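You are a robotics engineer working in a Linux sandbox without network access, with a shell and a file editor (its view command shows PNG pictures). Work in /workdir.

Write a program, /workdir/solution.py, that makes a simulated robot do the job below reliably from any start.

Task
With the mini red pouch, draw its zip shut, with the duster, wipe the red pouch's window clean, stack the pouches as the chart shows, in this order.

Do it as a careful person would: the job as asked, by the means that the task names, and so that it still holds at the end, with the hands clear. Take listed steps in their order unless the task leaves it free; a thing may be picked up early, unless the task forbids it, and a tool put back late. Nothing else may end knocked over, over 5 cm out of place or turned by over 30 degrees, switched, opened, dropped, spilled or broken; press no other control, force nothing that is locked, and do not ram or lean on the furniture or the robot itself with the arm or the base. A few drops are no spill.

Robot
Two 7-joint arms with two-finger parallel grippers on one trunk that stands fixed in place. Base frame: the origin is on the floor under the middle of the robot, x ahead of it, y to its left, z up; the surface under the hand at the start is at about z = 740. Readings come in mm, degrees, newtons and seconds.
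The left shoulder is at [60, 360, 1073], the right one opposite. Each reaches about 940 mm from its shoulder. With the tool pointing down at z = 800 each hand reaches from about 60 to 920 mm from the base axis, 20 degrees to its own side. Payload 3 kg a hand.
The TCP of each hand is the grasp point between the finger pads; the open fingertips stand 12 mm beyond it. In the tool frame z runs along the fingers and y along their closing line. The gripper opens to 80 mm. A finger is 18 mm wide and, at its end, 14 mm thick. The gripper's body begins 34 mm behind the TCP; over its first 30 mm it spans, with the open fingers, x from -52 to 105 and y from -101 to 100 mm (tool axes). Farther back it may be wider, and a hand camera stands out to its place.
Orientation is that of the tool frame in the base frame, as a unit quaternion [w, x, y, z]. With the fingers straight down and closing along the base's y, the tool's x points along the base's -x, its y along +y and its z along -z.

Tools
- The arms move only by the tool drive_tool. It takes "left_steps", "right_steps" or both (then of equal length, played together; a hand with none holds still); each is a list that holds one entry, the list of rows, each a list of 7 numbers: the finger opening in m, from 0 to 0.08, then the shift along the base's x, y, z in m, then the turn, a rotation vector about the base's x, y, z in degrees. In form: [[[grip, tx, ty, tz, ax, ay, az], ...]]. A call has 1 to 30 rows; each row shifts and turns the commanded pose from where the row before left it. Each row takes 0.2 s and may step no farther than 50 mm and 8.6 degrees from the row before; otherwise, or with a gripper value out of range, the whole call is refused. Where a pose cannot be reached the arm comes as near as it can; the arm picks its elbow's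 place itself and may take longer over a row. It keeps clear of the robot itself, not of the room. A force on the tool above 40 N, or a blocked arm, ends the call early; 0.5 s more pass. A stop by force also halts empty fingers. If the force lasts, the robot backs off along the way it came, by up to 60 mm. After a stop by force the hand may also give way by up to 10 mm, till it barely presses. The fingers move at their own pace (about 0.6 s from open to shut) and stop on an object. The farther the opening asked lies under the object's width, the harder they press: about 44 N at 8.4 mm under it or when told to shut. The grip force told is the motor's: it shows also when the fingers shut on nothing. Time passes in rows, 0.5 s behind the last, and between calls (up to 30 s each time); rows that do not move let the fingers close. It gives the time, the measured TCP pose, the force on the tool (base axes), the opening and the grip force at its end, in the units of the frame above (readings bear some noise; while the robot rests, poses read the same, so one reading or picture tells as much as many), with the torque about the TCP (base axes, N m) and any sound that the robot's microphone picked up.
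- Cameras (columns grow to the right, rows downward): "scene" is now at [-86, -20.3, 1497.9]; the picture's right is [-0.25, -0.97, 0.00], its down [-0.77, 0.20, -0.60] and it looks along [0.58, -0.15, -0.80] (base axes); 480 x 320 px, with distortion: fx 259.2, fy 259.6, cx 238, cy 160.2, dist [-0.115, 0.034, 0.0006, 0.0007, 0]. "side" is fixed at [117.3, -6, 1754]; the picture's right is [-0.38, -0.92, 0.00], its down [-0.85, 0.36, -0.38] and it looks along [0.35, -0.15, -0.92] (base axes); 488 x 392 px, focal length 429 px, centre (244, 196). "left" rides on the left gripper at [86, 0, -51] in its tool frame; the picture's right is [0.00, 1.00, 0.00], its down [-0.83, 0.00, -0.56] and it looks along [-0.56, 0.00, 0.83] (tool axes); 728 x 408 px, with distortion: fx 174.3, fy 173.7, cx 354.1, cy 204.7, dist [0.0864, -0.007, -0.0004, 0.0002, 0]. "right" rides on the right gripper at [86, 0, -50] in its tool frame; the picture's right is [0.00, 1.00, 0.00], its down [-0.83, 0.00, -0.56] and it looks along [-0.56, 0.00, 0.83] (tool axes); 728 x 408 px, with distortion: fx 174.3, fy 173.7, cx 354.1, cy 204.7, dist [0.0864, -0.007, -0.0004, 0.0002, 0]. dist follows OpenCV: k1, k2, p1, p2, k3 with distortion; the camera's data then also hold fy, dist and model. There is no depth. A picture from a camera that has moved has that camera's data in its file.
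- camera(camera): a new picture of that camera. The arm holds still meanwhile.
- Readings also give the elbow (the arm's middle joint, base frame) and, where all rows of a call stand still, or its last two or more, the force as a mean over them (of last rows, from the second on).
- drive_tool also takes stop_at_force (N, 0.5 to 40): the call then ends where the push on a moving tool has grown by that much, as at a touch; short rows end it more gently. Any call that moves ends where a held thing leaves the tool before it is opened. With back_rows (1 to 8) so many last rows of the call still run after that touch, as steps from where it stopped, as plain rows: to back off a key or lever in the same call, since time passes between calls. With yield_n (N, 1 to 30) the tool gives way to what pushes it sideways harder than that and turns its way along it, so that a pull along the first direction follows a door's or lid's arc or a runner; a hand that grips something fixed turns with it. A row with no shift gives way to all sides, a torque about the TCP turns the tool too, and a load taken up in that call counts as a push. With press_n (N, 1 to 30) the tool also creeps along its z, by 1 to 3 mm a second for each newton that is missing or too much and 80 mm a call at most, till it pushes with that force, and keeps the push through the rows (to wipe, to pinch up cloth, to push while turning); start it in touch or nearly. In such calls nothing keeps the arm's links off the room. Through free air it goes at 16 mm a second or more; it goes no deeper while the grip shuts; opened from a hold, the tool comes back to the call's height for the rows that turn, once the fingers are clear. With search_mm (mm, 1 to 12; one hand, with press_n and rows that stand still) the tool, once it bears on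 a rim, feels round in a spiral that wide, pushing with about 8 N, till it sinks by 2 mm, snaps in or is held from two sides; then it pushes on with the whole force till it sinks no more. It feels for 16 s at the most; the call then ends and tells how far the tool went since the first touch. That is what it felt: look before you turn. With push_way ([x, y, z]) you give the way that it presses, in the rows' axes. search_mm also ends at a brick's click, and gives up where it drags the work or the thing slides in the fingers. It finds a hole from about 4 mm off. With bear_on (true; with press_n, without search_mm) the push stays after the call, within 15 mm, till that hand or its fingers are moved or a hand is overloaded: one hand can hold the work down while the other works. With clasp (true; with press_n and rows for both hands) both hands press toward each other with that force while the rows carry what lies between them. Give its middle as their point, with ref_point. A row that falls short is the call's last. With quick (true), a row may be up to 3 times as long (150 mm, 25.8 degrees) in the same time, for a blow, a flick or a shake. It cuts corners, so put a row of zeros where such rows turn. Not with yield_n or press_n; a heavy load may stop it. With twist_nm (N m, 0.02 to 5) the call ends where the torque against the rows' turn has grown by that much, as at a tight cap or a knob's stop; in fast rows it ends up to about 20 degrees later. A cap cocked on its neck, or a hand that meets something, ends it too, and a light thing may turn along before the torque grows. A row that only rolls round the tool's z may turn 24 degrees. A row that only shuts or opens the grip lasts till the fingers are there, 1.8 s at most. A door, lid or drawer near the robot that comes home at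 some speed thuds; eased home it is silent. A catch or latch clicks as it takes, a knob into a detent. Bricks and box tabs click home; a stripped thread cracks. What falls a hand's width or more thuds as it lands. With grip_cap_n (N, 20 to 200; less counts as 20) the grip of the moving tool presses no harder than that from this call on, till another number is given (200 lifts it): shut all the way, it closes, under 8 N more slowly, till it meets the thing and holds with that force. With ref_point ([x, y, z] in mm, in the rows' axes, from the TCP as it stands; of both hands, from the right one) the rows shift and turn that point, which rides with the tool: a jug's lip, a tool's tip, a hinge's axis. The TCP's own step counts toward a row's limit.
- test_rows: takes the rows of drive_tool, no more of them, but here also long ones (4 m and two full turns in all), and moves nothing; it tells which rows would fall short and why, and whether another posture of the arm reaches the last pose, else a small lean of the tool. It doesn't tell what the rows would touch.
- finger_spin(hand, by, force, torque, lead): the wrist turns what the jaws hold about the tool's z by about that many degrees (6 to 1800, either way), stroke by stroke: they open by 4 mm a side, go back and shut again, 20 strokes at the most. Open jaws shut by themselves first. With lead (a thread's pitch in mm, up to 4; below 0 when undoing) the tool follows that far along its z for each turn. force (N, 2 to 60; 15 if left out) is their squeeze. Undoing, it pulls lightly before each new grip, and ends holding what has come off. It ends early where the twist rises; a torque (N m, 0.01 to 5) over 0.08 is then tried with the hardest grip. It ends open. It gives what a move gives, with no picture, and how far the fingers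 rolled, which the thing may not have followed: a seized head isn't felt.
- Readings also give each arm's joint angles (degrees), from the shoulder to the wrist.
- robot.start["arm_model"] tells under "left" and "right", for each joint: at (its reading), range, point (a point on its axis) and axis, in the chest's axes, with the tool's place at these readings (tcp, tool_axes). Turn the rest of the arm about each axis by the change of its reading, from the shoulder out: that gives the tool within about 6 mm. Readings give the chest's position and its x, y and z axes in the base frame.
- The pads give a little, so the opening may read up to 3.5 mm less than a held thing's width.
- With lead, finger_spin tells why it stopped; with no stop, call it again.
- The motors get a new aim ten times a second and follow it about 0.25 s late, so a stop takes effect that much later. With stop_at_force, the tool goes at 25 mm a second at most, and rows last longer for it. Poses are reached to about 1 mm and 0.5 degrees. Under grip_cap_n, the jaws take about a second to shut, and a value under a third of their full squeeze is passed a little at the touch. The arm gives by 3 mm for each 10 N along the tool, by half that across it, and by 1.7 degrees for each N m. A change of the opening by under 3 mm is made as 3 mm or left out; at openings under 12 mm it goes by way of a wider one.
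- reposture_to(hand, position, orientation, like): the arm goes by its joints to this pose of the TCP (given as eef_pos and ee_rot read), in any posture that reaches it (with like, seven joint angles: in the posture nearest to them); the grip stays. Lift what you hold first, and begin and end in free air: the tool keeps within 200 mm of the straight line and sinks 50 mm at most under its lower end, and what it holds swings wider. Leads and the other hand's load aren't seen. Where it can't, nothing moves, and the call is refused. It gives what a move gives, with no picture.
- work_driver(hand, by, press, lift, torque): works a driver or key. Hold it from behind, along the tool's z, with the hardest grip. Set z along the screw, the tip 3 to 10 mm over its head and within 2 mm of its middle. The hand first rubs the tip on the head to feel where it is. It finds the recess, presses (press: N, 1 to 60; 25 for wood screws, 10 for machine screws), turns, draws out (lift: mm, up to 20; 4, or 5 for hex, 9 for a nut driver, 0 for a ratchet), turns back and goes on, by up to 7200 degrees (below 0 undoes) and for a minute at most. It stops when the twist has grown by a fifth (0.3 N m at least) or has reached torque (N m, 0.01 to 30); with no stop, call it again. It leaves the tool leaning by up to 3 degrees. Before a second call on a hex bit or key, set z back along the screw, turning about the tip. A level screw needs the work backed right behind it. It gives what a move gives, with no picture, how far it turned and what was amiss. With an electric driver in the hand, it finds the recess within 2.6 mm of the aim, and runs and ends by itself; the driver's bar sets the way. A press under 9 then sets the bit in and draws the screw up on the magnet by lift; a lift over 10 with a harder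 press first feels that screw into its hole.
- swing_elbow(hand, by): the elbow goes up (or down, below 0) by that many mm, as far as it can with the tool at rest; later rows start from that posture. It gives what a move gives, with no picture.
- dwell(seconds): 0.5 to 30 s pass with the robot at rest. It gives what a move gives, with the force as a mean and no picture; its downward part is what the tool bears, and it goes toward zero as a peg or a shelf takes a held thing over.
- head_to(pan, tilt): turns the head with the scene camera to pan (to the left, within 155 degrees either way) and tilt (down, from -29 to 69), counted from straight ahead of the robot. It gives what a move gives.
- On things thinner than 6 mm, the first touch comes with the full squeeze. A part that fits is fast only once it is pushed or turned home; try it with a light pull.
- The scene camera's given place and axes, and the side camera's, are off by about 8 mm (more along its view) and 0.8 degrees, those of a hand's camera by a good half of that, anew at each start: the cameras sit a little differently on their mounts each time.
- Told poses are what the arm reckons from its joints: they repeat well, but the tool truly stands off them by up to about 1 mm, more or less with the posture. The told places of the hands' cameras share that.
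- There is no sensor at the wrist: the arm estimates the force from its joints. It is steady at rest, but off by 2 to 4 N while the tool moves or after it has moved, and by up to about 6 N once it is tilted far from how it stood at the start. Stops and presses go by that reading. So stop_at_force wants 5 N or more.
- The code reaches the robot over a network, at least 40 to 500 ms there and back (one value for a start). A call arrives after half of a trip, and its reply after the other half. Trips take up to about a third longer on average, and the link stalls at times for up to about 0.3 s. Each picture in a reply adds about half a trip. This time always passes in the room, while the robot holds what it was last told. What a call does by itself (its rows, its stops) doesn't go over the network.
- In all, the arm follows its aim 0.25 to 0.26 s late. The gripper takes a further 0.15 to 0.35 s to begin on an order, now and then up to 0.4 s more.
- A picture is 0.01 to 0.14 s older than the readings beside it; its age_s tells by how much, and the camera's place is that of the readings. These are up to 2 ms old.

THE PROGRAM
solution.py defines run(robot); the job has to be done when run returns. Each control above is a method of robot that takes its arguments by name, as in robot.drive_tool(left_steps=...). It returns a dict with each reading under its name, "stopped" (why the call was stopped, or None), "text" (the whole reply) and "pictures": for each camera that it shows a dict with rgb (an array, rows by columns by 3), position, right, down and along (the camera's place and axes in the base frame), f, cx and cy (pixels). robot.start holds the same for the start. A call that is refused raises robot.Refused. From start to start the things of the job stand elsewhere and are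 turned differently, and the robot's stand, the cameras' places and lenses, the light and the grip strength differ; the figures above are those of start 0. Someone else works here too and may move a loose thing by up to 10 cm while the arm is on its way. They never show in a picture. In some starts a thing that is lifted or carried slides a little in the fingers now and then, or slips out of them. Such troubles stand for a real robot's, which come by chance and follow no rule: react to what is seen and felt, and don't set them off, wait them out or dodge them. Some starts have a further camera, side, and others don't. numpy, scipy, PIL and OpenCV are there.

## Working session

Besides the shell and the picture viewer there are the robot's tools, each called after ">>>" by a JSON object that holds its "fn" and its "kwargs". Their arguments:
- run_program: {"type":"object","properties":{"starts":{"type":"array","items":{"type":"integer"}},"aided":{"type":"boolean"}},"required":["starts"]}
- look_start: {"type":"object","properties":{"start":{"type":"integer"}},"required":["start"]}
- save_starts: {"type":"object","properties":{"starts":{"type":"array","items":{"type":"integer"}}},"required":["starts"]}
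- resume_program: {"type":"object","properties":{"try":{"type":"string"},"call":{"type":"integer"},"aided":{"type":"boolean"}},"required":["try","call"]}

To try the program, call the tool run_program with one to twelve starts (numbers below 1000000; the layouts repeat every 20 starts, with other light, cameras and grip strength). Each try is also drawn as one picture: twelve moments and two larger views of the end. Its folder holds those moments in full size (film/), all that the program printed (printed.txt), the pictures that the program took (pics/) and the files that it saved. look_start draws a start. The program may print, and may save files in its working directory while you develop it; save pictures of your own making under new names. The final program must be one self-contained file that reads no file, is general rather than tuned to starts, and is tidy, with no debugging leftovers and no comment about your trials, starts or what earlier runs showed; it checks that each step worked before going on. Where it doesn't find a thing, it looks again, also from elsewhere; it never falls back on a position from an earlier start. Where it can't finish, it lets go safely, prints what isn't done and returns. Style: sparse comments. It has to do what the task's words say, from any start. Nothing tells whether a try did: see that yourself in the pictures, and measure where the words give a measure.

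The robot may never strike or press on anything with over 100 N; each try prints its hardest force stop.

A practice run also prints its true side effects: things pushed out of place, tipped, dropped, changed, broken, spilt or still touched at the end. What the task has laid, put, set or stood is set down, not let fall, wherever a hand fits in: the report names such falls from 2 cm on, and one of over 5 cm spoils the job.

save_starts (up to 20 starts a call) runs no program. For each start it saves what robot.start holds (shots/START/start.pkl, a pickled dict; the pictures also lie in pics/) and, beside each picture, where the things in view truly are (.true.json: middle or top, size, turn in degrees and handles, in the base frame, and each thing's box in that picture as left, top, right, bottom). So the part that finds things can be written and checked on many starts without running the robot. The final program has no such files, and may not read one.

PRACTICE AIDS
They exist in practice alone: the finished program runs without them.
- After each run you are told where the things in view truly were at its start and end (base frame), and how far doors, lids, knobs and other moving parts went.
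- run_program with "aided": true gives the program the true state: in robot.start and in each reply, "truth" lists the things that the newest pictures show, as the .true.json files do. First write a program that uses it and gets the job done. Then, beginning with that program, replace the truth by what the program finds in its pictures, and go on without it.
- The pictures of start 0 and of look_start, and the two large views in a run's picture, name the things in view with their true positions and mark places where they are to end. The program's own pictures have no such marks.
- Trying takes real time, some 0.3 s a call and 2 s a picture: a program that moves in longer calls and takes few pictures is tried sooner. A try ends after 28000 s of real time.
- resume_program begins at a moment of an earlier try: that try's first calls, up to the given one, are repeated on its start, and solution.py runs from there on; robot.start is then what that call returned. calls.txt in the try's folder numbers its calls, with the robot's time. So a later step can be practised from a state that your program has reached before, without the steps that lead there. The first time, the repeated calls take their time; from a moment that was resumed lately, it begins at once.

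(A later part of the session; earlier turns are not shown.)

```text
        T mini blue pouch [563, -196, 764]   781.0 [[513, -129], [523, -268], [640, -240], [604, -122]]
add_layer: the arm fell 7 mm short
[96] t=173.7 r=564 build_stack.let_go r [ 606.9 -192.5  896.6] a=[94  0  0] e=7.9 F=[ 0.5  1.6 -1.7] o=2.9 g=20.7 q=[ 25  18  -8 122   4  40 -80]
        T mini blue pouch [621, -193, 845]   898.0 [[586, -124], [591, -262], [658, -259], [653, -122]]
        T mini blue pouch [656, -158, 782]   808.0 [[581, -128], [599, -215], [735, -188], [716, -98]]
        T mini blue pouch [553, -200, 766]   782.0 [[503, -132], [513, -271], [629, -244], [593, -125]]
clearing the right hand: the arm fell 8 mm short
END the arm fell 7 mm short

start 23: the program ran to its end; ended at 120 s after 66 calls; force stops 0; side effects: none; picture: runs/016_start23/film.png
truly, at the start (base frame, mm): mini red pouch middle [417.0, -192.0, 768.0]; duster middle [420.0, -420.0, 751.0], its own corners [[469.0, -472.0, 750.0], [470.0, -367.0, 750.0], [371.0, -368.0, 750.0], [370.0, -472.0, 750.0]], 100% lying open; packing card middle [575.0, -444.0, 804.0], turned 0.0 degrees; packing card middle [575.0, -480.0, 804.0], turned 0.0 degrees; packing card middle [575.0, -516.0, 804.0], turned 0.0 degrees; packing card middle [575.0, -552.0, 804.0], turned 0.0 degrees; mini blue pouch middle [430.0, 78.0, 761.0]; mini blue pouch middle [595.0, 103.0, 761.0]; mini blue pouch middle [595.0, -84.0, 761.0]; white stacking plate middle [602.0, -316.0, 753.0], turned -164.0 degrees; pouch batch board middle [505.0, -190.0, 755.0], turned -90.0 degrees
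truly, at the end (base frame, mm): mini red pouch middle [417.0, -192.0, 768.0]; duster middle [420.0, -420.0, 751.0], its own corners [[469.0, -472.0, 750.0], [470.0, -367.0, 750.0], [371.0, -368.0, 750.0], [370.0, -472.0, 750.0]], 100% lying open; packing card middle [575.0, -445.0, 804.0], turned 0.0 degrees; packing card middle [575.0, -481.0, 804.0], turned 0.0 degrees; packing card middle [610.0, -337.0, 758.0], turned 17.0 degrees; packing card middle [575.0, -553.0, 804.0], turned 0.0 degrees; mini blue pouch middle [430.0, 78.0, 761.0]; mini blue pouch middle [582.0, -256.0, 782.0]; mini blue pouch middle [598.0, -334.0, 771.0]; white stacking plate middle [602.0, -316.0, 753.0], turned -164.0 degrees; door lever middle [772.0, 462.0, 1021.0], turned to -0.0 degrees (shut 0.0, open 40.0); door middle [772.0, 750.0, 999.0], turned to 0.0 degrees (shut 0.0, open 100.0)
truly, parts that move: door turns from 0 (shut) to 100 (open) degrees: 0 at the start, 0 to 0 on the way, 0 at the end; door lever turns from 0 (shut) to 40 (open) degrees: -0 at the start, -0 to -0 on the way, -0 at the end
8 -0.3 -4.2] o=3.1 g=20.0 q=[ 40  34   2  93  -2  53 -47]
        T mini blue pouch [585, 103, 866]   919.0 [[550, 36], [616, 35], [621, 172], [554, 175]]
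[58] t=106.4 r=296 build_stack.add_layer.lay_pouch r [ 596.  -290.8  918.2] a=[16  0  0] e=0.4 F=[ 0.4  0.1 -2.6] o=3.1 g=20.2 q=[ 26  12 -18 129   6  40 -13]
[59] pic right build_stack.add_layer.lay_pouch
[60] t=110.7 r=323 build_stack.add_layer.lay_pouch r [ 593.6 -279.1  788.6] a=[16  0  0] e=3.6 F=[0.1 1.1 8.1] o=3.2 g=20.2 q=[ 24  29 -13 128  15  24 -19]
        T packing card [609, -337, 758] 17.0 0  
        T mini blue pouch [601, -317, 787]   806.0 [[528, -288], [562, -401], [681, -342], [657, -254]]
        T mini blue pouch [597, -331, 769]   783.0 [[517, -318], [569, -409], [682, -343], [644, -261]]
[61] t=112.8 r=332 build_stack.add_layer.lay_pouch r [ 594.4 -278.2  790.9] a=[16  0  0] e=6.1 F=[-1.   1.1  3.3] o=15.7 g=3.3 q=[ 24  29 -14 128  15  25 -18]
        T mini blue pouch [603, -321, 788]   806.0 [[528, -292], [564, -404], [683, -346], [660, -258]]
add_layer: the arm fell 6 mm short
[62] t=114.0 r=340 build_stack.let_go r [ 592.6 -279.9  830.1] a=[17  0  0] e=6.3 F=[ 0.  -0.3 -4.1] o=15.7 g=2.9 q=[ 25  23 -16 129  12  29 -16]
        T mini blue pouch [601, -322, 805]   829.0 [[525, -296], [564, -406], [682, -346], [660, -259]]
        T mini blue pouch [598, -334, 771]   782.0 [[517, -320], [569, -409], [682, -345], [645, -263]]
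clearing the right hand: the arm fell 6 mm short
[63] t=115.2 r=347 add_layer.next_pouch.locate r [ 592.8 -279.7  904.8] a=[16  0  0] e=0.8 F=[-1.6 -0.8 -2. ] o=14.2 g=0.1 q=[ 27  13 -18 129   6  38 -12] STOP stopped in row 2 (right hand): the held thing left the tool; the commanded pose is now the measured one
        T mini blue pouch [582, -256, 782]   814.0 [[508, -225], [536, -330], [660, -285], [645, -199]]
add_layer: stopped in row 2 (right hand): the held thing left the tool; the commanded pose is now the measured one
[64] t=116.4 r=353 build_stack.let_go r [ 592.6 -280.2  949.8] a=[16  0  0] e=0.5 F=[ 0.2  0.3 -3. ] o=14.2 g=0.0 q=[ 28   8 -19 128   4  44 -10]
[65] t=117.6 r=357 build_stack.let_go r [ 592.8 -320.  1039.5] a=[16  0  0] e=0.4 F=[ 1.1  0.8 -4.2] o=14.2 g=0.0 q=[ 25   0 -21 124   0  56 -12]
[66] t=120.0 r=360 let_go.park.swing r [ 419.7 -580.6 1020.4] a=[0 0 0] e=0.8 F=[ 2.3  0.7 -4. ] o=14.2 g=0.0 q=[-32 -18   1 146   1  52 -32]
END stopped in row 2 (right hand): the held thing left the tool; the commanded pose is now the measured one

start 24: the program ran to its end; ended at 162 s after 92 calls; force stops 0; side effects: none; picture: runs/016_start24/film.png
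truly, at the start (base frame, mm): mini red pouch middle [567.0, -92.0, 768.0]; duster middle [570.0, -320.0, 751.0], its own corners [[619.0, -372.0, 750.0], [620.0, -268.0, 750.0], [521.0, -268.0, 750.0], [520.0, -372.0, 750.0]], 100% lying open; packing card middle [725.0, -344.0, 804.0], turned 0.0 degrees; packing card middle [725.0, -380.0, 804.0], turned 0.0 degrees; packing card middle [725.0, -416.0, 804.0], turned 0.0 degrees; packing card middle [725.0, -452.0, 804.0], turned 0.0 degrees; mini blue pouch middle [580.0, 178.0, 761.0]; mini blue pouch middle [745.0, 203.0, 761.0]; mini blue pouch middle [745.0, 16.0, 761.0]; white stacking plate middle [740.0, -195.0, 753.0], turned -90.0 degrees; pouch batch board middle [655.0, -90.0, 755.0], turned -90.0 degrees
truly, at the end (base frame, mm): mini red pouch middle [567.0, -92.0, 768.0]; duster middle [570.0, -320.0, 751.0], its own corners [[619.0, -372.0, 750.0], [620.0, -268.0, 750.0], [521.0, -268.0, 750.0], [520.0, -372.0, 750.0]], 100% lying open; packing card middle [725.0, -345.0, 804.0], turned 0.0 degrees; packing card middle [725.0, -381.0, 804.0], turned 0.0 degrees; packing card middle [756.0, -195.0, 758.0], turned 90.0 degrees; packing card middle [725.0, -453.0, 804.0], turned 0.0 degrees; mini blue pouch middle [580.0, 178.0, 761.0]; mini blue pouch middle [720.0, 7.0, 761.0]; mini blue pouch middle [675.0, -196.0, 770.0]; white stacking plate middle [740.0, -195.0, 753.0], turned -90.0 degrees
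truly, parts that move: door lever turns from 0 (shut) to 40 (open) degrees: -0 at the start, -0 to -0 on the way, -0 at the end
[760, 85]]
[82] t=143.1 r=421 add_layer.next_pouch.take_pouch l [668.8  17.3 769.9] a=[-91   0   0] e=1.4 F=[-0.8 -0.7  3.4] o=2.9 g=25.6 q=[ 29  50   1  89  -1  41 -61]
        T mini blue pouch [708, 14, 760]   774.0 [[663, 85], [661, -52], [779, -41], [754, 85]]
[83] t=146.1 r=433 add_layer.next_pouch.take_pouch l [688.2  17.  917.9] a=[-91   0   0] e=0.7 F=[-0.5 -2.1 -0.3] o=2.9 g=25.8 q=[ 27  39   2  85  -1  56 -62]
        T mini blue pouch [703, 14, 867]   919.0 [[667, -52], [733, -54], [741, 82], [674, 86]]
[84] t=147.5 r=439 add_layer.next_pouch.lay_pouch l [711.   16.9 918.4] a=[-90   0   0] e=0.4 F=[-1.4 -1.9  0.4] o=2.9 g=26.2 q=[ 27  43   1  78  -1  59 -62]
[85] pic left add_layer.next_pouch.lay_pouch
[86] t=151.9 r=460 add_layer.next_pouch.lay_pouch l [699.   17.  776.1] a=[-90   0   0] e=0.6 F=[-1.1 -0.9  1.3] o=2.9 g=26.1 q=[ 28  54   0  80   0  46 -62]
        T mini blue pouch [738, 14, 764]   780.0 [[691, 84], [691, -52], [780, -54], [783, 86]]
[87] t=153.4 r=465 add_layer.next_pouch.lay_pouch l [698.8  17.  775.6] a=[-90   0   0] e=0.5 F=[-0.8 -1.   1.1] o=15.2 g=3.5 q=[ 28  54   0  80   0  45 -62]
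        T mini blue pouch [742, 14, 763]   780.0 [[697, 87], [695, -53], [785, -55], [789, 85]]
[88] t=155.1 r=472 add_layer.next_pouch.lay_pouch l [698.9  17.  828.5] a=[-90   0   0] e=0.5 F=[-0.6 -1.4 -2.3] o=14.8 g=2.5 q=[ 28  48   1  82  -1  49 -61]
        T mini blue pouch [736, 12, 788]   827.0 [[696, 86], [692, -53], [777, -57], [780, 80]]
[89] t=156.3 r=477 add_layer.next_pouch.park l [698.7  17.1 902. ] a=[-90   0   0] e=2.5 F=[-0.9 -1.7 -0.6] o=13.9 g=0.1 q=[ 27  42   1  82  -1  56 -61] STOP stopped in row 2 (left hand): the held thing left the tool; the commanded pose is now the measured one
        T mini blue pouch [720, 7, 761]   773.0 [[668, -58], [758, -66], [772, 74], [680, 83]]
add_layer: stopped in row 2 (left hand): the held thing left the tool; the commanded pose is now the measured one
[90] t=157.5 r=480 build_stack.let_go l [698.8  17.  946.3] a=[-90   0   0] e=0.7 F=[-1.6 -1.7 -1.6] o=13.9 g=0.0 q=[ 27  39   2  81  -1  61 -61]
[91] t=158.7 r=482 build_stack.let_go l [ 698.7   56.7 1037. ] a=[-90   0   0] e=0.5 F=[-0.8 -1.1 -0.4] o=13.9 g=0.1 q=[ 24  30   2  81  -1  69 -64]
[92] t=161.5 r=486 let_go.park.swing l [ 419.9  580.1 1019.9] a=[0 0 0] e=0.7 F=[ 0.6 -1.  -1.3] o=13.9 g=0.0 q=[-32 -18   0 146   0  52 -32]
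END stopped in row 2 (left hand): the held thing left the tool; the commanded pose is now the measured one

start 28: the program crashed; ended at 187 s after 102 calls; force stops 0; side effects: none; picture: runs/016_start28/film.png
truly, at the start (base frame, mm): mini red pouch middle [367.0, -92.0, 768.0]; duster middle [370.0, -320.0, 751.0], its own corners [[419.0, -372.0, 750.0], [420.0, -267.0, 750.0], [321.0, -268.0, 750.0], [320.0, -372.0, 750.0]], 100% lying open; packing card middle [525.0, -344.0, 804.0], turned 0.0 degrees; packing card middle [525.0, -380.0, 804.0], turned 0.0 degrees; packing card middle [525.0, -416.0, 804.0], turned 0.0 degrees; packing card middle [525.0, -452.0, 804.0], turned 0.0 degrees; mini blue pouch middle [380.0, 178.0, 761.0]; mini blue pouch middle [545.0, 203.0, 761.0]; mini blue pouch middle [545.0, 16.0, 761.0]; white stacking plate middle [556.0, -199.0, 753.0], turned 45.0 degrees; pouch batch board middle [455.0, -90.0, 755.0], turned -90.0 degrees
truly, at the end (base frame, mm): mini red pouch middle [366.0, -91.0, 767.0]; duster middle [370.0, -320.0, 751.0], its own corners [[419.0, -372.0, 750.0], [420.0, -267.0, 750.0], [321.0, -268.0, 750.0], [320.0, -372.0, 750.0]], 100% lying open; packing card middle [525.0, -345.0, 804.0], turned 0.0 degrees; packing card middle [590.0, -205.0, 795.0], turned 30.0 degrees; packing card middle [566.0, -209.0, 758.0], turned 46.0 degrees; packing card middle [525.0, -453.0, 804.0], turned 0.0 degrees; mini blue pouch middle [522.0, -140.0, 800.0]; mini blue pouch middle [499.0, -129.0, 771.0]; mini blue pouch middle [617.0, -207.0, 771.0]; white stacking plate middle [556.0, -199.0, 753.0], turned 45.0 degrees; door lever middle [722.0, 562.0, 1021.0], turned to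 -0.0 degrees (shut 0.0, open 40.0); door middle [722.0, 850.0, 999.0], turned to 0.0 degrees (shut 0.0, open 100.0)
truly, parts that move: door lever turns from 0 (shut) to 40 (open) degrees: -0 at the start, -0 to -0 on the way, -0 at the end; door turns from 0 (shut) to 100 (open) degrees: 0 at the start, 0 to 0 on the way, 0 at the end
 [[489, -197], [535, -267], [651, -187], [600, -120]]
        T mini blue pouch [513, -141, 778]   807.0 [[435, -162], [512, -222], [595, -117], [530, -58]]
[99] t=182.0 r=626 build_stack.add_layer.locate r [ 547.2 -164.7  904.3] a=[36  0  0] e=0.7 F=[-0.9  0.4 -0.2] o=13.7 g=0.0 q=[ 38  11 -16 132   5  37 -18] STOP stopped in row 1 (right hand): the held thing left the tool; the commanded pose is now the measured one
        T packing card [591, -204, 791] 29.0 14  
        T mini blue pouch [528, -145, 808]   840.0 [[450, -170], [514, -228], [609, -118], [538, -62]]
        T mini blue pouch [507, -136, 776]   803.0 [[429, -158], [511, -219], [589, -111], [522, -52]]
add_layer: stopped in row 1 (right hand): the held thing left the tool; the commanded pose is now the measured one
[100] t=183.3 r=637 build_stack.let_go r [ 546.9 -165.2  949. ] a=[36  0  0] e=0.7 F=[ 0.1 -0.1 -2.5] o=13.7 g=0.1 q=[ 38   6 -17 131   2  43 -16]
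        T packing card [590, -205, 795] 30.0 21  
        T mini blue pouch [522, -140, 800]   822.0 [[444, -164], [512, -222], [603, -113], [533, -57]]
        T mini blue pouch [499, -129, 771]   793.0 [[420, -150], [497, -209], [581, -105], [513, -45]]
        T mini blue pouch [617, -207, 771]   784.0 [[542, -174], [580, -281], [696, -239], [680, -150]]
[101] t=184.5 r=643 build_stack.let_go r [ 547.3 -204.9 1039.9] a=[36  0  0] e=0.6 F=[-0.1 -0.7 -2.5] o=13.7 g=0.0 q=[ 36  -4 -18 128  -2  56 -17]
[102] t=187.3 r=648 let_go.park.swing r [ 419.5 -580.5 1019.9] a=[0 0 0] e=0.7 F=[ 0.8 -0.1 -1.1] o=13.7 g=0.0 q=[-32 -18   0 146   0  52 -32]
Traceback (most recent call last):
  File "solution.py", line 968, in run
    if 's' in mode: job.build_stack(); job.let_go()
                    ~~~~~~~~~~~~~~~^^
  File "solution.py", line 864, in build_stack
    self.attempt(self.add_layer, kind)
    ~~~~~~~~~~~~^^^^^^^^^^^^^^^^^^^^^^
  File "solution.py", line 608, in attempt
    return step(*arguments)
  File "solution.py", line 877, in add_layer
    self.take_pouch(self.right, self.next_pouch(kind))
                                ~~~~~~~~~~~~~~~^^^^^^
  File "solution.py", line 924, in next_pouch
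    if apart(pouches[0].pos - X * 45, shoulder) > REACH and self.vacant:
             ~~~~~~~^^^
IndexError: list index out of range

start 12: the program ran to its end; ended at 158 s after 80 calls; force stops 0; side effects: batch teal is still touched; picture: runs/016_start12/film.png
truly, at the start (base frame, mm): mini red pouch middle [467.0, -142.0, 768.0]; duster middle [470.0, -370.0, 751.0], its own corners [[519.0, -422.0, 750.0], [520.0, -317.0, 750.0], [421.0, -318.0, 750.0], [420.0, -422.0, 750.0]], 100% lying open; packing card middle [625.0, -393.0, 804.0], turned 0.0 degrees; packing card middle [625.0, -429.0, 804.0], turned 0.0 degrees; packing card middle [625.0, -465.0, 804.0], turned 0.0 degrees; packing card middle [625.0, -501.0, 804.0], turned 0.0 degrees; mini blue pouch middle [480.0, 128.0, 761.0]; mini blue pouch middle [645.0, 153.0, 761.0]; mini blue pouch middle [645.0, -34.0, 761.0]; white stacking plate middle [680.0, -268.0, 753.0], turned 93.0 degrees; pouch batch board middle [555.0, -140.0, 755.0], turned -90.0 degrees
truly, at the end (base frame, mm): mini red pouch middle [467.0, -142.0, 768.0]; duster middle [470.0, -370.0, 751.0], its own corners [[519.0, -422.0, 750.0], [520.0, -317.0, 750.0], [421.0, -318.0, 750.0], [420.0, -422.0, 750.0]], 100% lying open; packing card middle [626.0, -395.0, 804.0], turned 0.0 degrees; packing card middle [625.0, -429.0, 804.0], turned 0.0 degrees; packing card middle [725.0, -263.0, 758.0], turned 93.0 degrees; packing card middle [625.0, -503.0, 804.0], turned 0.0 degrees; mini blue pouch middle [695.0, -267.0, 798.0]; mini blue pouch middle [636.0, -255.0, 798.0]; mini blue pouch middle [612.0, -272.0, 769.0]; white stacking plate middle [681.0, -268.0, 753.0], turned 92.0 degrees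; pouch batch board middle [555.0, -140.0, 755.0], turned -90.0 degrees; door lever middle [822.0, 512.0, 1021.0], turned to -0.0 degrees (shut 0.0, open 40.0)
truly, parts that move: door lever turns from 0 (shut) to 40 (open) degrees: -0 at the start, -0 to -0 on the way, -0 at the end
60.2 894. ] a=[90  0  0] e=0.4 F=[-1.8 -1.   0.2] o=79.4 g=0.0 q=[ 50  32   2 100  -1  48 -38]
[72] pic right add_layer.next_pouch.locate
    >> find blue [479.5 131.2 773.5] yaw -1.0 q=0.82 (guess [474.9 131.2 773.5] 0)
[73] t=138.0 r=399 build_stack.add_layer.take_pouch r [435.7 132.7 769. ] a=[89  0  0] e=1.4 F=[ 0.4 -2.   2.4] o=29.6 g=0.2 q=[ 51  40   2 110  -3  31 -34]
        T mini blue pouch [476, 129, 759]   772.0 [[431, 200], [431, 61], [536, 57], [522, 201]]
[74] t=141.5 r=411 build_stack.add_layer.take_pouch r [435.5 132.1 769.8] a=[89  0  0] e=1.9 F=[ 0.2 -2.2  1.7] o=3.0 g=22.3 q=[ 50  39   2 110  -3  30 -34]
[75] t=144.5 r=424 build_stack.add_layer.take_pouch r [455.  131.6 918.9] a=[89  0  0] e=0.9 F=[-0.2 -0.2 -0.8] o=3.0 g=22.3 q=[ 49  24   2 109  -1  47 -37]
        T mini blue pouch [468, 128, 866]   920.0 [[433, 62], [497, 60], [504, 196], [439, 199]]
[76] t=150.0 r=447 build_stack.add_layer.lay_pouch r [ 668.9 -265.   918.3] a=[92  0  0] e=0.5 F=[-1.1 -0.7  0.6] o=3.0 g=22.8 q=[ 17  22  -8 112   4  46 -86]
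[77] pic right build_stack.add_layer.lay_pouch
[78] t=154.4 r=483 build_stack.add_layer.lay_pouch r [ 658.6 -265.3  790.2] a=[92  0  0] e=5.5 F=[-0.3  0.2  9.2] o=3.0 g=22.4 q=[ 16  35  -7 114   8  31 -89]
        T mini blue pouch [698, -269, 786]   810.0 [[650, -202], [654, -334], [747, -335], [740, -197]]
        T mini blue pouch [644, -256, 779]   799.0 [[564, -268], [643, -355], [726, -241], [666, -173]]
        T mini blue pouch [622, -270, 766]   778.0 [[574, -201], [581, -341], [702, -323], [664, -196]]
[79] t=156.3 r=499 build_stack.add_layer.lay_pouch r [ 659.4 -265.4  793. ] a=[92  0  0] e=8.4 F=[-1.9 -0.5  5.4] o=15.2 g=3.2 q=[ 16  35  -7 114   8  30 -88]
        T mini blue pouch [702, -268, 786]   810.0 [[654, -201], [660, -335], [750, -335], [744, -194]]
        T mini blue pouch [645, -256, 782]   807.0 [[565, -268], [644, -354], [727, -241], [667, -172]]
add_layer: the arm fell 8 mm short
[80] t=157.7 r=513 build_stack.let_go r [ 656.5 -265.4  830.3] a=[92  0  1] e=8.2 F=[-0.8 -1.3 -1. ] o=14.8 g=3.0 q=[ 16  30  -7 115   7  35 -88]
        T mini blue pouch [695, -267, 798]   831.0 [[650, -199], [653, -334], [739, -339], [737, -194]]
        T mini blue pouch [636, -255, 798]   834.0 [[557, -267], [631, -336], [716, -241], [656, -172]]
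        T mini blue pouch [612, -272, 769]   780.0 [[561, -204], [571, -344], [691, -324], [651, -197]]
clearing the right hand: the arm fell 8 mm short
END the arm fell 8 mm short
```

```bash
cd /workdir && ls && ls src dev runs | head -100 && wc -l src/*.py && cat build.sh
```

```text
build.sh
dev
pics
runs
shots
solution.py
src
start0
tmp
dev:
e1.py
e10.py
e11.py
e12.py
e2.py
e3.py
e4.py
e5.py
e6.py
e7.py
e8.py
e9.py
geo.py
kin.py
lib0.py
lib1.py
m1.py
m2.py
m3.py
mk.py
mock.py
mont.py
off.py
trace.py

runs:
002_start5
003_start5
004_start5
005_start5
006_start5
007_start5
008_start5
009_start5
010_start5
011_start5
012_start5
013_start0
013_start1
013_start9
014_start0
014_start11
014_start4
016_start0
016_start11
016_start12
016_start16
016_start20
016_start21
016_start23
016_start24
016_start28
016_start3
016_start4
016_start8

src:
p1_base.py
p2_find.py
p3_arm.py
p4_job.py
  122 src/p1_base.py
  235 src/p2_find.py
  192 src/p3_arm.py
  368 src/p4_job.py
  917 total
#!/bin/bash
# build.sh [main]: with a main file a traced build, else the clean one
cd /workdir
if [ -n "$1" ]; then cat src/p1_base.py src/p2_find.py src/p3_arm.py dev/trace.py src/p4_job.py $1 > solution.py
else cat src/p1_base.py src/p2_find.py src/p3_arm.py src/p4_job.py src/p5_run.py > solution.py; fi
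python -c "import ast;ast.parse(open('/workdir/solution.py').read())"
```

```bash
cd /workdir && cat src/p1_base.py src/p2_find.py
```

```text
"""Zip the red pouch shut, wipe its window, and stack cards and pouches on the plate."""
import itertools
from collections import namedtuple

import cv2
import numpy as np
from scipy import ndimage
from scipy.spatial.transform import Rotation

X, Y, Z = np.eye(3)
DOWN = np.diag([-1.0, 1.0, -1.0])
TIP = 12.0


# ---------------------------------------------------------------- geometry

def vec(*values):
    return np.array(values, float)


def norm(v):
    return float(np.linalg.norm(v))


def turn(axis, degrees):
    return Rotation.from_rotvec(np.radians(degrees) * axis).as_matrix()


def rotvec(rot):
    return Rotation.from_matrix(rot).as_rotvec(degrees=True)


def heading(degrees):
    a = np.radians(degrees)
    return np.stack([np.cos(a), np.sin(a), np.zeros_like(a)], -1)


def wrap(angle, about=0.0, period=180.0):
    return about + (angle - about + period / 2) % period - period / 2


def at_height(point, z):
    return vec(point[0], point[1], z)


def tool(yaw, pitch=0.0, roll=0.0):
    """Fingers down; pitch leans the hand to its camera's side, roll along its closing line."""
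    return turn(Z, yaw) @ turn(Y, -pitch) @ turn(X, -roll) @ DOWN


def search(score, start, spans, steps, rounds=4):
    """Coarse-to-fine grid search; score takes one candidate per row."""
    best, steps = np.array(start, float), np.array(steps, float)
    counts = np.ceil(np.array(spans) / steps).astype(int)
    for _ in range(rounds):
        grid = best + np.array(list(itertools.product(*(range(-n, n + 1) for n in counts)))) * steps
        values = np.concatenate([score(grid[i:i + 1000]) for i in range(0, len(grid), 1000)])
        best, steps, counts = grid[values.argmax()], steps / 2, np.minimum(2 * counts, 2)
    return best, float(values.max())


# ---------------------------------------------------------------- pictures

class View:
    def __init__(self, picture, eye, axes):
        self.rgb = np.asarray(picture['rgb'], np.float32)
        self.log = np.log(cv2.GaussianBlur(self.rgb, (0, 0), 0.7) + 8)
        self.eye, self.axes = eye, axes
        self.focal = vec(picture['f'], picture.get('fy', picture['f']))
        self.centre = vec(picture['cx'], picture['cy'])
        self.dist = picture.get('dist', [0.0] * 5)
        self.free = np.ones(self.rgb.shape[:2], np.float32)

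    def project(self, points):
        local = (points - self.eye) @ self.axes.T
        depth = np.maximum(local[..., 2], 1e-3)
        x, y = local[..., 0] / depth, local[..., 1] / depth
        k1, k2, p1, p2, k3 = self.dist
        x, y = np.clip(x, -9, 9), np.clip(y, -9, 9)
        r = np.minimum(x * x + y * y, 7)
        u = x * k + 2 * p1 * x * y + p2 * (r + 2 * x * x)
        v = y * k + 2 * p2 * x * y + p1 * (r + 2 * y * y)
        return np.stack([u, v], -1) * self.focal + self.centre

    @staticmethod
    def sample(image, pixels):
        return cv2.remap(image, pixels.astype(np.float32), None, cv2.INTER_LINEAR)

    def across(self, image, points, way, gap):
        """The image on both sides of a line through the points, and where both sides show."""
        pixels = self.project(points)
        along = self.project(points + way) - pixels
        side = along[..., ::-1] * (gap, -gap) / (np.linalg.norm(along, axis=-1, keepdims=True) + 1e-9)
        seen = self.sample(self.free, pixels + side) * self.sample(self.free, pixels - side) > 0.99
        return self.sample(image, pixels + side), self.sample(image, pixels - side), seen


def polyline(corners, spacing):
    points, ways = [], []
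    for a, b in zip(corners, corners[1:]):
        n = max(2, round(norm(b - a) / spacing))
        points += [a + (b - a) * (i + 0.5) / n for i in range(n)]
        ways += [(b - a) / norm(b - a)] * n
    return np.array(points), np.array(ways)


PAD = [(8.7, 0, 12), (8.7, 9.5, 12), (9.5, 9.5, -3), (-9.5, 9.5, -3), (-9.5, 0, -3), (-9.0, 0, 9)]


def fit_mount(view, opening):
    """How far the camera sits off its told place, from the outline of the black pads (tool axes)."""
    pad = np.array(PAD) + Y * opening / 2
    points, ways = map(np.vstack, zip(polyline(pad, 2), polyline(pad[::-1] * (1, -1, 1), 2)))
    grey = view.log.max(axis=2)

    def score(shifts, gap):
        outside, inside, seen = view.across(grey, points - shifts[:, None], ways, gap)
        return (np.tanh(outside - inside) * seen).mean(axis=1)

    shift, quality = search(lambda s: score(s, 3.0), (0, 0, 0), (12, 12, 12), (2, 1.5, 1.5), 2)
    return search(lambda s: score(s, 0.7), shift, (2, 2, 2), (0.5, 0.5, 0.5), 3)[0], quality


# ---------------------------------------------------------------- finding things

POUCH, CORNER = vec(52.3, 76.8), 26.0
PLATE, CARD = vec(72.5, 100), vec(55, 80)
THICK = {'red': 36.0, 'blue': 24.5, 'card': 2.0, 'plate': 8.0, 'duster': 3.0, 'rack': 110.0}
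ZIP_DEPTH, ZIP_END = 12.0, 63.0


class Thing(namedtuple('Thing', 'pos yaw', defaults=(0.0,))):
    """The middle of a thing's top, and the heading of its short axis."""

    def at(self, x, y, z=0.0):
        return self.pos + turn(Z, self.yaw) @ vec(x, y, z)

    def local(self, point):
        return (point - self.pos) @ turn(Z, self.yaw)


def apart(a, b):
    return norm((a - b)[:2])


def placed(points, poses):
    """Points turned and shifted by each row of x, y, yaw."""
    ahead, left = heading(poses[:, 2:]), heading(poses[:, 2:] + 90)
    return points[:, :1] * ahead + points[:, 1:2] * left + points[:, 2:] * Z + poses[:, None] * (1, 1, 0)


def disc(size):
    return cv2.getStructuringElement(cv2.MORPH_ELLIPSE, (int(size) | 1,) * 2)


def colour_mask(view, colour):
    """Pale colours are judged against the board's wood, which takes out the camera's cast."""
    r, g, b = np.moveaxis(view.log, 2, 0)
    tan = (r - b > 0.24) & (r - g < 0.36) & (g - b > 0.1)
    wood = tan & (g >= np.percentile(g[tan], 95) - 0.3) if tan.any() else ~tan
    warm, light = r - b - np.median((r - b)[wood]), g - np.median(g[wood])
    masks = {
        'red': (r - g > 0.45) & (b - g > -0.12),
        'blue': (b - r > 0.4) & (b - g > 0.1),
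        'wood': (abs(warm) < 0.15) & (r - g < 0.3) & (light > -0.45),
        'rack': tan & (light < -0.5),
        'plate': (abs(warm + 0.38) < 0.18) & (light > -0.2),
        'duster': (abs(warm + 0.28) < 0.12) & (abs(light + 0.45) < 0.4),
        'pull': (light < -0.7) & (abs(r - g) < 0.4),
    }
    return masks[colour].astype(np.float32)


class Plan:
    """A view redrawn square on, as if all that it shows lay in one plane."""

    def __init__(self, view, middle, half, cell, axes=(X, Y), wall=np.inf):
        rows, columns = (np.arange(-h, h + cell, cell) for h in half)
        self.points = middle + rows[:, None, None] * axes[0] + columns[:, None] * axes[1]
        self.view, self.cell, self.pixels = view, cell, view.project(self.points)
        self.seen = (self.show(view.free) > 0.99) & (self.points[..., 0] < wall)

    def show(self, image):
        return self.view.sample(image, self.pixels)

    def mask(self, colour):
        return self.seen & (self.show(colour_mask(self.view, colour)) > 0.5)

    def morph(self, mask, how, size):
        return cv2.morphologyEx(mask.astype(np.uint8), how, disc(size / self.cell)) > 0

    def blobs(self, colour, least, fill=0, trim=0, within=True):
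        """Patches of a colour with at least that area, the largest first."""
        mask = self.morph(self.mask(colour) & within, cv2.MORPH_CLOSE, fill)
        labels, _ = ndimage.label(self.morph(mask, cv2.MORPH_OPEN, trim))
        areas = np.bincount(labels.ravel())[1:] * self.cell ** 2
        return [labels == i + 1 for i in np.argsort(-areas) if areas[i] >= least]

    def oblong(self, blob):
        points = self.points[blob]
        (x, y), (a, b), angle = cv2.minAreaRect(points[:, :2].astype(np.float32))
        return Thing(vec(x, y, points[0, 2]), wrap(angle + 90 * (a > b)))


def find_layout(view, floor, wall):
    """Rough places of everything on the board that bears the red pouch, from afar."""
    plan = Plan(view, vec(650, 0, floor + 12), (500, 850), 3.0, wall=wall - 25)
    reds = plan.blobs('red', 5000, 12, 12)
    for wood in plan.blobs('wood', 40000, trim=12):
        board = wood.any(axis=1)[:, None] & wood.any(axis=0)
        red = [blob for blob in reds if board[blob].mean() > 0.6]
        if red:
            near = plan.morph(board, cv2.MORPH_DILATE, 120)
            found = {
                'red': red[:1],
                'blue': plan.blobs('blue', 6000, 0, 60, near),
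                'duster': plan.blobs('duster', 2500, 6, 36, board)[:1],
                'plate': plan.blobs('plate', 14000, 0, 75, near)[:1],
                'rack': plan.blobs('rack', 4000, 15, 45, board)[:1],
            }
            return {kind: [Thing(at_height(pos, floor + THICK[kind]), yaw) for pos, yaw in map(plan.oblong, blobs)]
                    for kind, blobs in found.items() if blobs}
    return {}


def find_bare_spot(view, near):
    plan = Plan(view, near, (60, 170), 2.0)
    room = ndimage.distance_transform_edt(np.pad(plan.morph(plan.mask('wood'), cv2.MORPH_CLOSE, 10), 1))[1:-1, 1:-1]
    return plan.points[np.unravel_index(room.argmax(), room.shape)] if room.max() > 12 else None


def find_chart_bar(view, x):
    """Where the line of sight to the chart's red bar crosses the upright plane at x."""
    plan = Plan(view, vec(x, view.eye[1], 1100), (270, 700), 2.0, (Z, Y))
    blue = plan.morph(plan.mask('blue'), cv2.MORPH_DILATE, 60)
    bars = [blob for blob in plan.blobs('red', 600, 14) if blue[blob].any()]
    return plan.points[bars[0]].mean(axis=0) if bars else None


def crossing(eyes, points):
    ways = [(point - eye) / norm(point - eye) for eye, point in zip(eyes, points)]
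    across = [np.eye(3) - np.outer(way, way) for way in ways]
    return np.linalg.solve(sum(across), sum(a @ eye for a, eye in zip(across, eyes)))


def read_chart(view, bar, floor):
    """The layers from the bottom up: coloured bars are pouches, thin tan ones are cards."""
    plan = Plan(view, at_height(bar, floor + 280), (220, 35), 1.0, (Z, Y))
    seen = plan.seen.all(axis=1)
    r, g, b = plan.show(view.log).mean(axis=1).T
    blue, red = (ndimage.binary_closing(seen & rows, np.ones(9)) for rows in (b - r > 0.5, r - g > 0.6))
    rest = seen & ~blue & ~red
    if not rest.any():
        return []
    paper = rest & (g >= np.median(g[rest]))
    card = rest & (g - b > np.median((g - b)[paper]) + 0.06) & (g < np.median(g[paper]) - 0.15)
    layers = [(band.start, kind) for kind, rows, least in (('blue', blue, 15), ('red', red, 15), ('card', card, 3))
              for band, in ndimage.find_objects(ndimage.label(rows)[0]) if band.stop - band.start >= least]
    return [kind for _, kind in sorted(layers)]


def fit_outline(view, unlike, guess, half, corner=0.0, thick=0.0):
    """The pose at which the image steps up most clearly across the outline of a box."""
    arc = (0, 30, 60, 90) if corner else (0,)
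    corners = [vec(*(half - corner), 0) * np.sign(heading(45.0 + q)) + corner * heading(q + a + 0.0)
               for q in (0, 90, 180, 270) for a in arc]
    points, ways = polyline(corners + corners[:1], 9)

    def score(poses, gaps):
        at, way = placed(points + Z * guess.pos[2], poses), placed(ways, poses * Z)
        at[..., 2] -= thick * (np.cross(view.eye - at, way)[..., 2] > 0)
        sides = [view.across(unlike, at, way, gap) for gap in gaps]
        return np.mean([np.tanh((out - inside) / (0.1 + inside)) * seen for inside, out, seen in sides], axis=(0, 2))

    pixel = view.focal[0] / norm(guess.pos - view.eye)
    pose, quality = search(lambda p: score(p, [7 * pixel]), (*guess.pos[:2], guess.yaw), (30, 30, 18), (5, 5, 6), 1)
    if quality < 0.7:
        pose, _ = search(lambda p: score(p, [9 * pixel]), pose, (130, 130, 90), (10, 10, 10), 1)
    gaps = vec(0.8, 2, 4.5) * pixel
    (x, y, yaw), quality = search(lambda p: score(p, gaps), pose, (9, 9, 8), (3, 3, 2))
    return Thing(vec(x, y, guess.pos[2]), wrap(yaw, guess.yaw)), quality


def find(view, kind, guess):
    """The thing near the guess, and how well it shows, from 0 to 1."""
    if kind == 'rack':
        return find_racked_card(view, guess)
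    if kind == 'duster':
        return find_duster(view, guess)
    if kind == 'card':
        image = view.log - np.median(Plan(view, guess.pos, (25, 25), 5.0).show(view.log), axis=(0, 1))
        return fit_outline(view, np.hypot(image[..., 1], 3 * (image[..., 0] - image[..., 2])), guess, CARD)
    unlike = 1 - cv2.morphologyEx(colour_mask(view, kind), cv2.MORPH_CLOSE, disc(9))
    shape = (PLATE, 0.0) if kind == 'plate' else (POUCH, CORNER)
    return fit_outline(view, 0.25 * unlike, guess, *shape, THICK[kind])


def find_duster(view, guess):
    plan = Plan(view, guess.pos, (190, 190), 2.0)
    wood, best = plan.mask('wood'), (guess, 0.0)
    for blob in plan.blobs('duster', 1500, 8, 24):
        around = plan.morph(blob, cv2.MORPH_DILATE, 24) & ~plan.morph(blob, cv2.MORPH_DILATE, 10)
        quality = (wood[around].mean() + plan.seen[around].all()) / 2 * (blob.sum() * plan.cell ** 2 < 15000)
        if quality > best[1]:
            best = Thing(plan.points[blob].mean(axis=0)), quality
    return best


def find_racked_card(view, guess):
    """An upright card, by its light cut edges round a dark face; its yaw is that of its top edge."""
    w = CARD[1]
    points, ways = polyline(vec((-w, 0, -70), (-w, 0, 0), (w, 0, 0), (w, 0, -50)) + Z * guess.pos[2], 6)
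    inner = points * (0.93, 1, 1) - Z * 7
    green = np.ascontiguousarray(view.log[..., 1])

    def score(poses, gap):
        at = placed(points, poses)
        one, other, seen = view.across(green, at, placed(ways, poses * Z), gap)
        edge, face = (view.sample(green, view.project(p)) for p in (at, placed(inner, poses)))
        peak = np.tanh(4 * (edge - one)) + np.tanh(4 * (edge - other))
        return ((peak + np.tanh(4 * (edge - face))) * seen).mean(axis=1) / 2

    pose, _ = search(lambda p: score(p, 3.0), (*guess.pos[:2], 0), (51, 130, 4), (3, 1.3, 2), 1)
    (x, y, yaw), quality = search(lambda p: score(p, 2.5), pose, (4, 1.5, 1.5), (1, 0.5, 0.5), 2)
    return Thing(vec(x, y, guess.pos[2]), yaw), quality


def zip_track(s):
    """The slider's place on a pouch and the heading into the pouch, s mm on from the middle of its end."""
    straight = POUCH[0] - CORNER
    bend = np.clip((abs(s) - straight) / (ZIP_END - straight), 0, 1) * 90
    inward = 90 + np.sign(s) * bend
    middle = np.stack([np.clip(s, -straight, straight), CORNER - POUCH[1] + np.maximum(abs(s) - ZIP_END, 0),
                       np.full_like(bend, -ZIP_DEPTH)], -1)
    return middle - CORNER * heading(inward), inward


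def find_pull(views, pouch):
    """How far along its track the slider is, the heading from its pull to it, and how well the pull shows."""
    darks = [cv2.GaussianBlur(colour_mask(view, 'pull'), (0, 0), 1.2) for view in views]
    lengths, weights = vec(9, 12, 15, 18, 21, 24, 27, 33, 36)[:, None], vec(1, 1, 1, 1, 1, 1, 1, -1, -1) / 7

    def score(poses):
        s, azimuth, droop = poses.T
        slider, inward = zip_track(s)
        slope = heading(droop)
        way = -(heading(inward + azimuth) * slope[:, :1] + Z * slope[:, 1:2])[:, None] @ turn(Z, -pouch.yaw)
        at = pouch.pos + slider[:, None] @ turn(Z, -pouch.yaw) + way * lengths
        total = 0
        for view, dark in zip(views, darks):
            one, other, seen = view.across(dark, at, way, 7 * view.focal[0] / norm(pouch.pos - view.eye))
            total = total + ((view.sample(dark, view.project(at)) - (one + other) / 2) * seen) @ weights
        return total / len(views) - abs(droop) / 1000

    (s, azimuth, _), quality = search(score, (0, 0, 25), (72, 88, 35), (3, 8, 7), 3)
    return s, zip_track(s)[1] + azimuth, quality
```

```bash
cd /workdir && cat src/p3_arm.py
```

```text
# ---------------------------------------------------------------- arms

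class Trouble(Exception):
    pass


Goal = namedtuple('Goal', 'pos angles grip pace', defaults=(None, None, None, 45.0))


def box(xs, ys, zs):
    return np.array(list(itertools.product(xs, ys, zs)), float)


HAND = np.vstack([box((-24, 24), (-102, 102), (-34,)), box((-32, 32), (-104, 104), (-60, -100)),
                  box((-52,), (-25, 25), (-52, -100)), box((108,), (-22, 22), (-38, -85))]
                 + [54 * heading(np.arange(0.0, 360, 45)) - Z * back for back in (160, 295)])


def finger(opening):
    return np.vstack([box((-10, 10), (-1, 15), (13, -4)), box((-11, 11), (14, 27), (-18, -36))]) + Y * opening / 2


class Arm:
    def __init__(self, rig, side):
        self.rig, self.side = rig, side
        self.sign = 1 if side == 'left' else -1
        self.shoulder = vec(60, 360 * self.sign, 1073)
        self.home = vec(420, 580 * self.sign, 1020)
        self.angles, self.grip, self.source = np.zeros(3), 80.0, None
        self.mount, self.tilt, self.shot = None, np.zeros(3), None
        self.sync()
        self.calibrate(rig.state['pictures'].get(side) or rig.picture(side))

    def reading(self, name):
        return np.array(self.rig.state[f'{self.side}_{name}'], float)

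    @property
    def opening(self):
        return float(self.reading('opening'))

    def measured(self):
        return self.reading('eef_pos'), Rotation.from_quat(np.roll(self.reading('ee_rot'), -1)).as_matrix()

    def sync(self):
        self.pos, rot = self.measured()
        yaw, pitch, roll = Rotation.from_matrix(rot @ DOWN).as_euler('ZYX', degrees=True)
        self.angles = vec(wrap(yaw, self.angles[0], 360), -pitch, -roll)

    def error(self):
        pos, rot = self.measured()
        return max(norm(pos - self.pos), 2 * norm(rotvec(rot @ tool(*self.angles).T)))

    def holds(self):
        return self.grip == 0 and self.opening > 0.7

    def lean(self, pos, angles):
        """How far the hand has to lean away from the shoulder to leave the arm room."""
        return float(np.clip((370 - apart(wrist(pos, angles), self.shoulder)) / 5.5, 0, 15))

    def rows(self, goals):
        rows = []
        for goal in goals:
            pos = self.pos if goal.pos is None else goal.pos
            angles = self.angles if goal.angles is None else vec(*goal.angles)
            self.grip = self.grip if goal.grip is None else goal.grip
            n = int(max(norm(pos - self.pos) / goal.pace, norm(angles - self.angles) / 7.5) + 0.98) or 1
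            for p, a in zip(np.linspace(self.pos, pos, n + 1)[1:], np.linspace(self.angles, angles, n + 1)[1:]):
                shift, spin = self.rig.off_wall(p, a) - self.pos, rotvec(tool(*a) @ tool(*self.angles).T)
                parts = int(max(norm(shift) / 49, norm(spin) / 8.5)) + 1
                shift = np.round(shift / parts, 1)
                rows += [np.r_[self.grip / 1000, shift / 1000, spin / parts].tolist()] * parts
                self.pos, self.angles = self.pos + shift * parts, a
        return rows

    def follow(self, goals, **options):
        return self.rig.drive({self: goals}, **options)

    def move(self, pos=None, angles=None, grip=None, pace=45.0, rest=0, **options):
        return self.follow([Goal(pos, angles, grip, pace)] + [Goal()] * rest, **options)

    def swing(self, pos, angles):
        """By the joints, into the posture with the elbow up."""
        x, y, _ = wrist(pos, angles) - self.shoulder
        bearing = np.degrees(np.arctan2(y, x))
        like = vec(-self.sign * bearing, 20, 0, 125, 0, 35, self.sign * (angles[0] - bearing))
        quaternion = np.roll(Rotation.from_matrix(tool(*angles)).as_quat(), 1)
        self.pos, self.angles = pos, angles
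        reply = self.rig.call('reposture_to', hand=self.side, position=pos.tolist(),
                              orientation=quaternion.tolist(), like=like.tolist())
        if reply['stopped'] or self.error() > 8:
            raise Trouble(reply['stopped'] or 'the arm fell short')

    def travel(self, pos, angles, grip=None):
        """Up, across and down; a swing bulges outward, so near the wall it goes in two parts."""
        rig, angles = self.rig, vec(*angles)
        if self.pos[2] < rig.clear - 1:
            self.move(at_height(self.pos, rig.clear))
        above = rig.off_wall(at_height(pos, max(pos[2], rig.clear)), angles)
        shift, spin, bulge = above - self.pos, angles - self.angles, apart(above, self.pos) ** 2 / 800
        excess = max(rig.past_wall(self.pos + shift * k, self.angles + spin * k) + bulge * k * (1 - k)
                     for k in (0.15, 0.3, 0.5, 0.7, 0.85))
        if excess > 2:
            self.swing(self.pos + shift / 2 - X * (15 + 2 * min(excess, 40)), self.angles + spin / 2)
        self.swing(above, angles)
        if pos[2] < rig.clear or grip not in (None, self.grip):
            self.move(pos, grip=grip)

    def park(self):
        self.travel(self.home, (0, 0, 0))

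    def calibrate(self, picture):
        pos, rot = self.measured()
        view = View(picture, (picture['position'] - pos) @ rot, picture_axes(picture) @ rot)
        shift, quality = fit_mount(view, self.opening)
        self.mount = view.eye + shift * (quality > 0.5)

    def shoot(self):
        self.shot = self.rig.picture(self.side), *self.measured(), self.opening
        return self.shot

    def view(self, picture, pos, rot, opening):
        tilted = rot @ Rotation.from_rotvec(self.tilt).as_matrix()
        view = View(picture, pos + tilted @ self.mount, picture_axes(picture) @ rot @ tilted.T)
        body = box((-24, 26), np.linspace(-104, 104, 9), (-32, -50))
        for part in (finger(opening), finger(opening) * (1, -1, 1), body):
            outline = cv2.convexHull(view.project(pos + part @ rot.T).astype(np.int32))
            cv2.fillConvexPoly(view.free, outline, 0)
        return view

    def look(self):
        return self.view(*self.shoot())

    def aim(self, eye, angles):
        self.travel(eye - tool(*angles) @ self.mount, angles, 80)


def wrist(pos, angles):
    return pos - tool(*angles)[:, 2] * 320


def picture_axes(picture):
    return vec(picture['right'], picture['down'], picture['along'])


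class Rig:
    def __init__(self, robot):
        self.robot, self.state = robot, dict(robot.start)
        self.wall, self.clear = np.inf, 900.0
        self.left, self.right = Arm(self, 'left'), Arm(self, 'right')

    def call(self, name, **arguments):
        try:
            reply = getattr(self.robot, name)(**arguments)
        except self.robot.Refused as refusal:
            raise Trouble(f'{name} was refused: {refusal}')
        self.state.update(reply)
        return reply

    def picture(self, camera):
        return self.call('camera', camera=camera)['pictures'][camera]

    def overview(self):
        picture = self.picture('scene')
        return View(picture, vec(*picture['position']), picture_axes(picture))

    def past_wall(self, pos, angles):
        return pos[0] + (HAND @ tool(*angles)[0]).max() + 14 - self.wall

    def off_wall(self, pos, angles):
        return pos - X * max(0.0, self.past_wall(pos, angles))

    def drive(self, plans, slack=6.0, **options):
        """Plays the goals of one or both arms; tells whether an expected touch ended them."""
        rows = {arm: arm.rows(goals) for arm, goals in plans.items()}
        count = max(map(len, rows.values()))
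        for arm in rows:
            rows[arm] += [[arm.grip / 1000] + [0.0] * 6] * (count - len(rows[arm]))
        for i in range(0, count, 30):
            steps = {f'{arm.side}_steps': [rows[arm][i:i + 30]] for arm in rows}
            stopped = self.call('drive_tool', **steps, **options)['stopped']
            if stopped:
                break
        feels = 'stop_at_force' in options or 'press_n' in options
        error = max(arm.error() for arm in rows)
        if stopped or feels or error > slack:
            for arm in rows:
                arm.sync()
            if not feels:
                raise Trouble(stopped or f'the arm fell {error:.0f} mm short')
        return bool(stopped)
```

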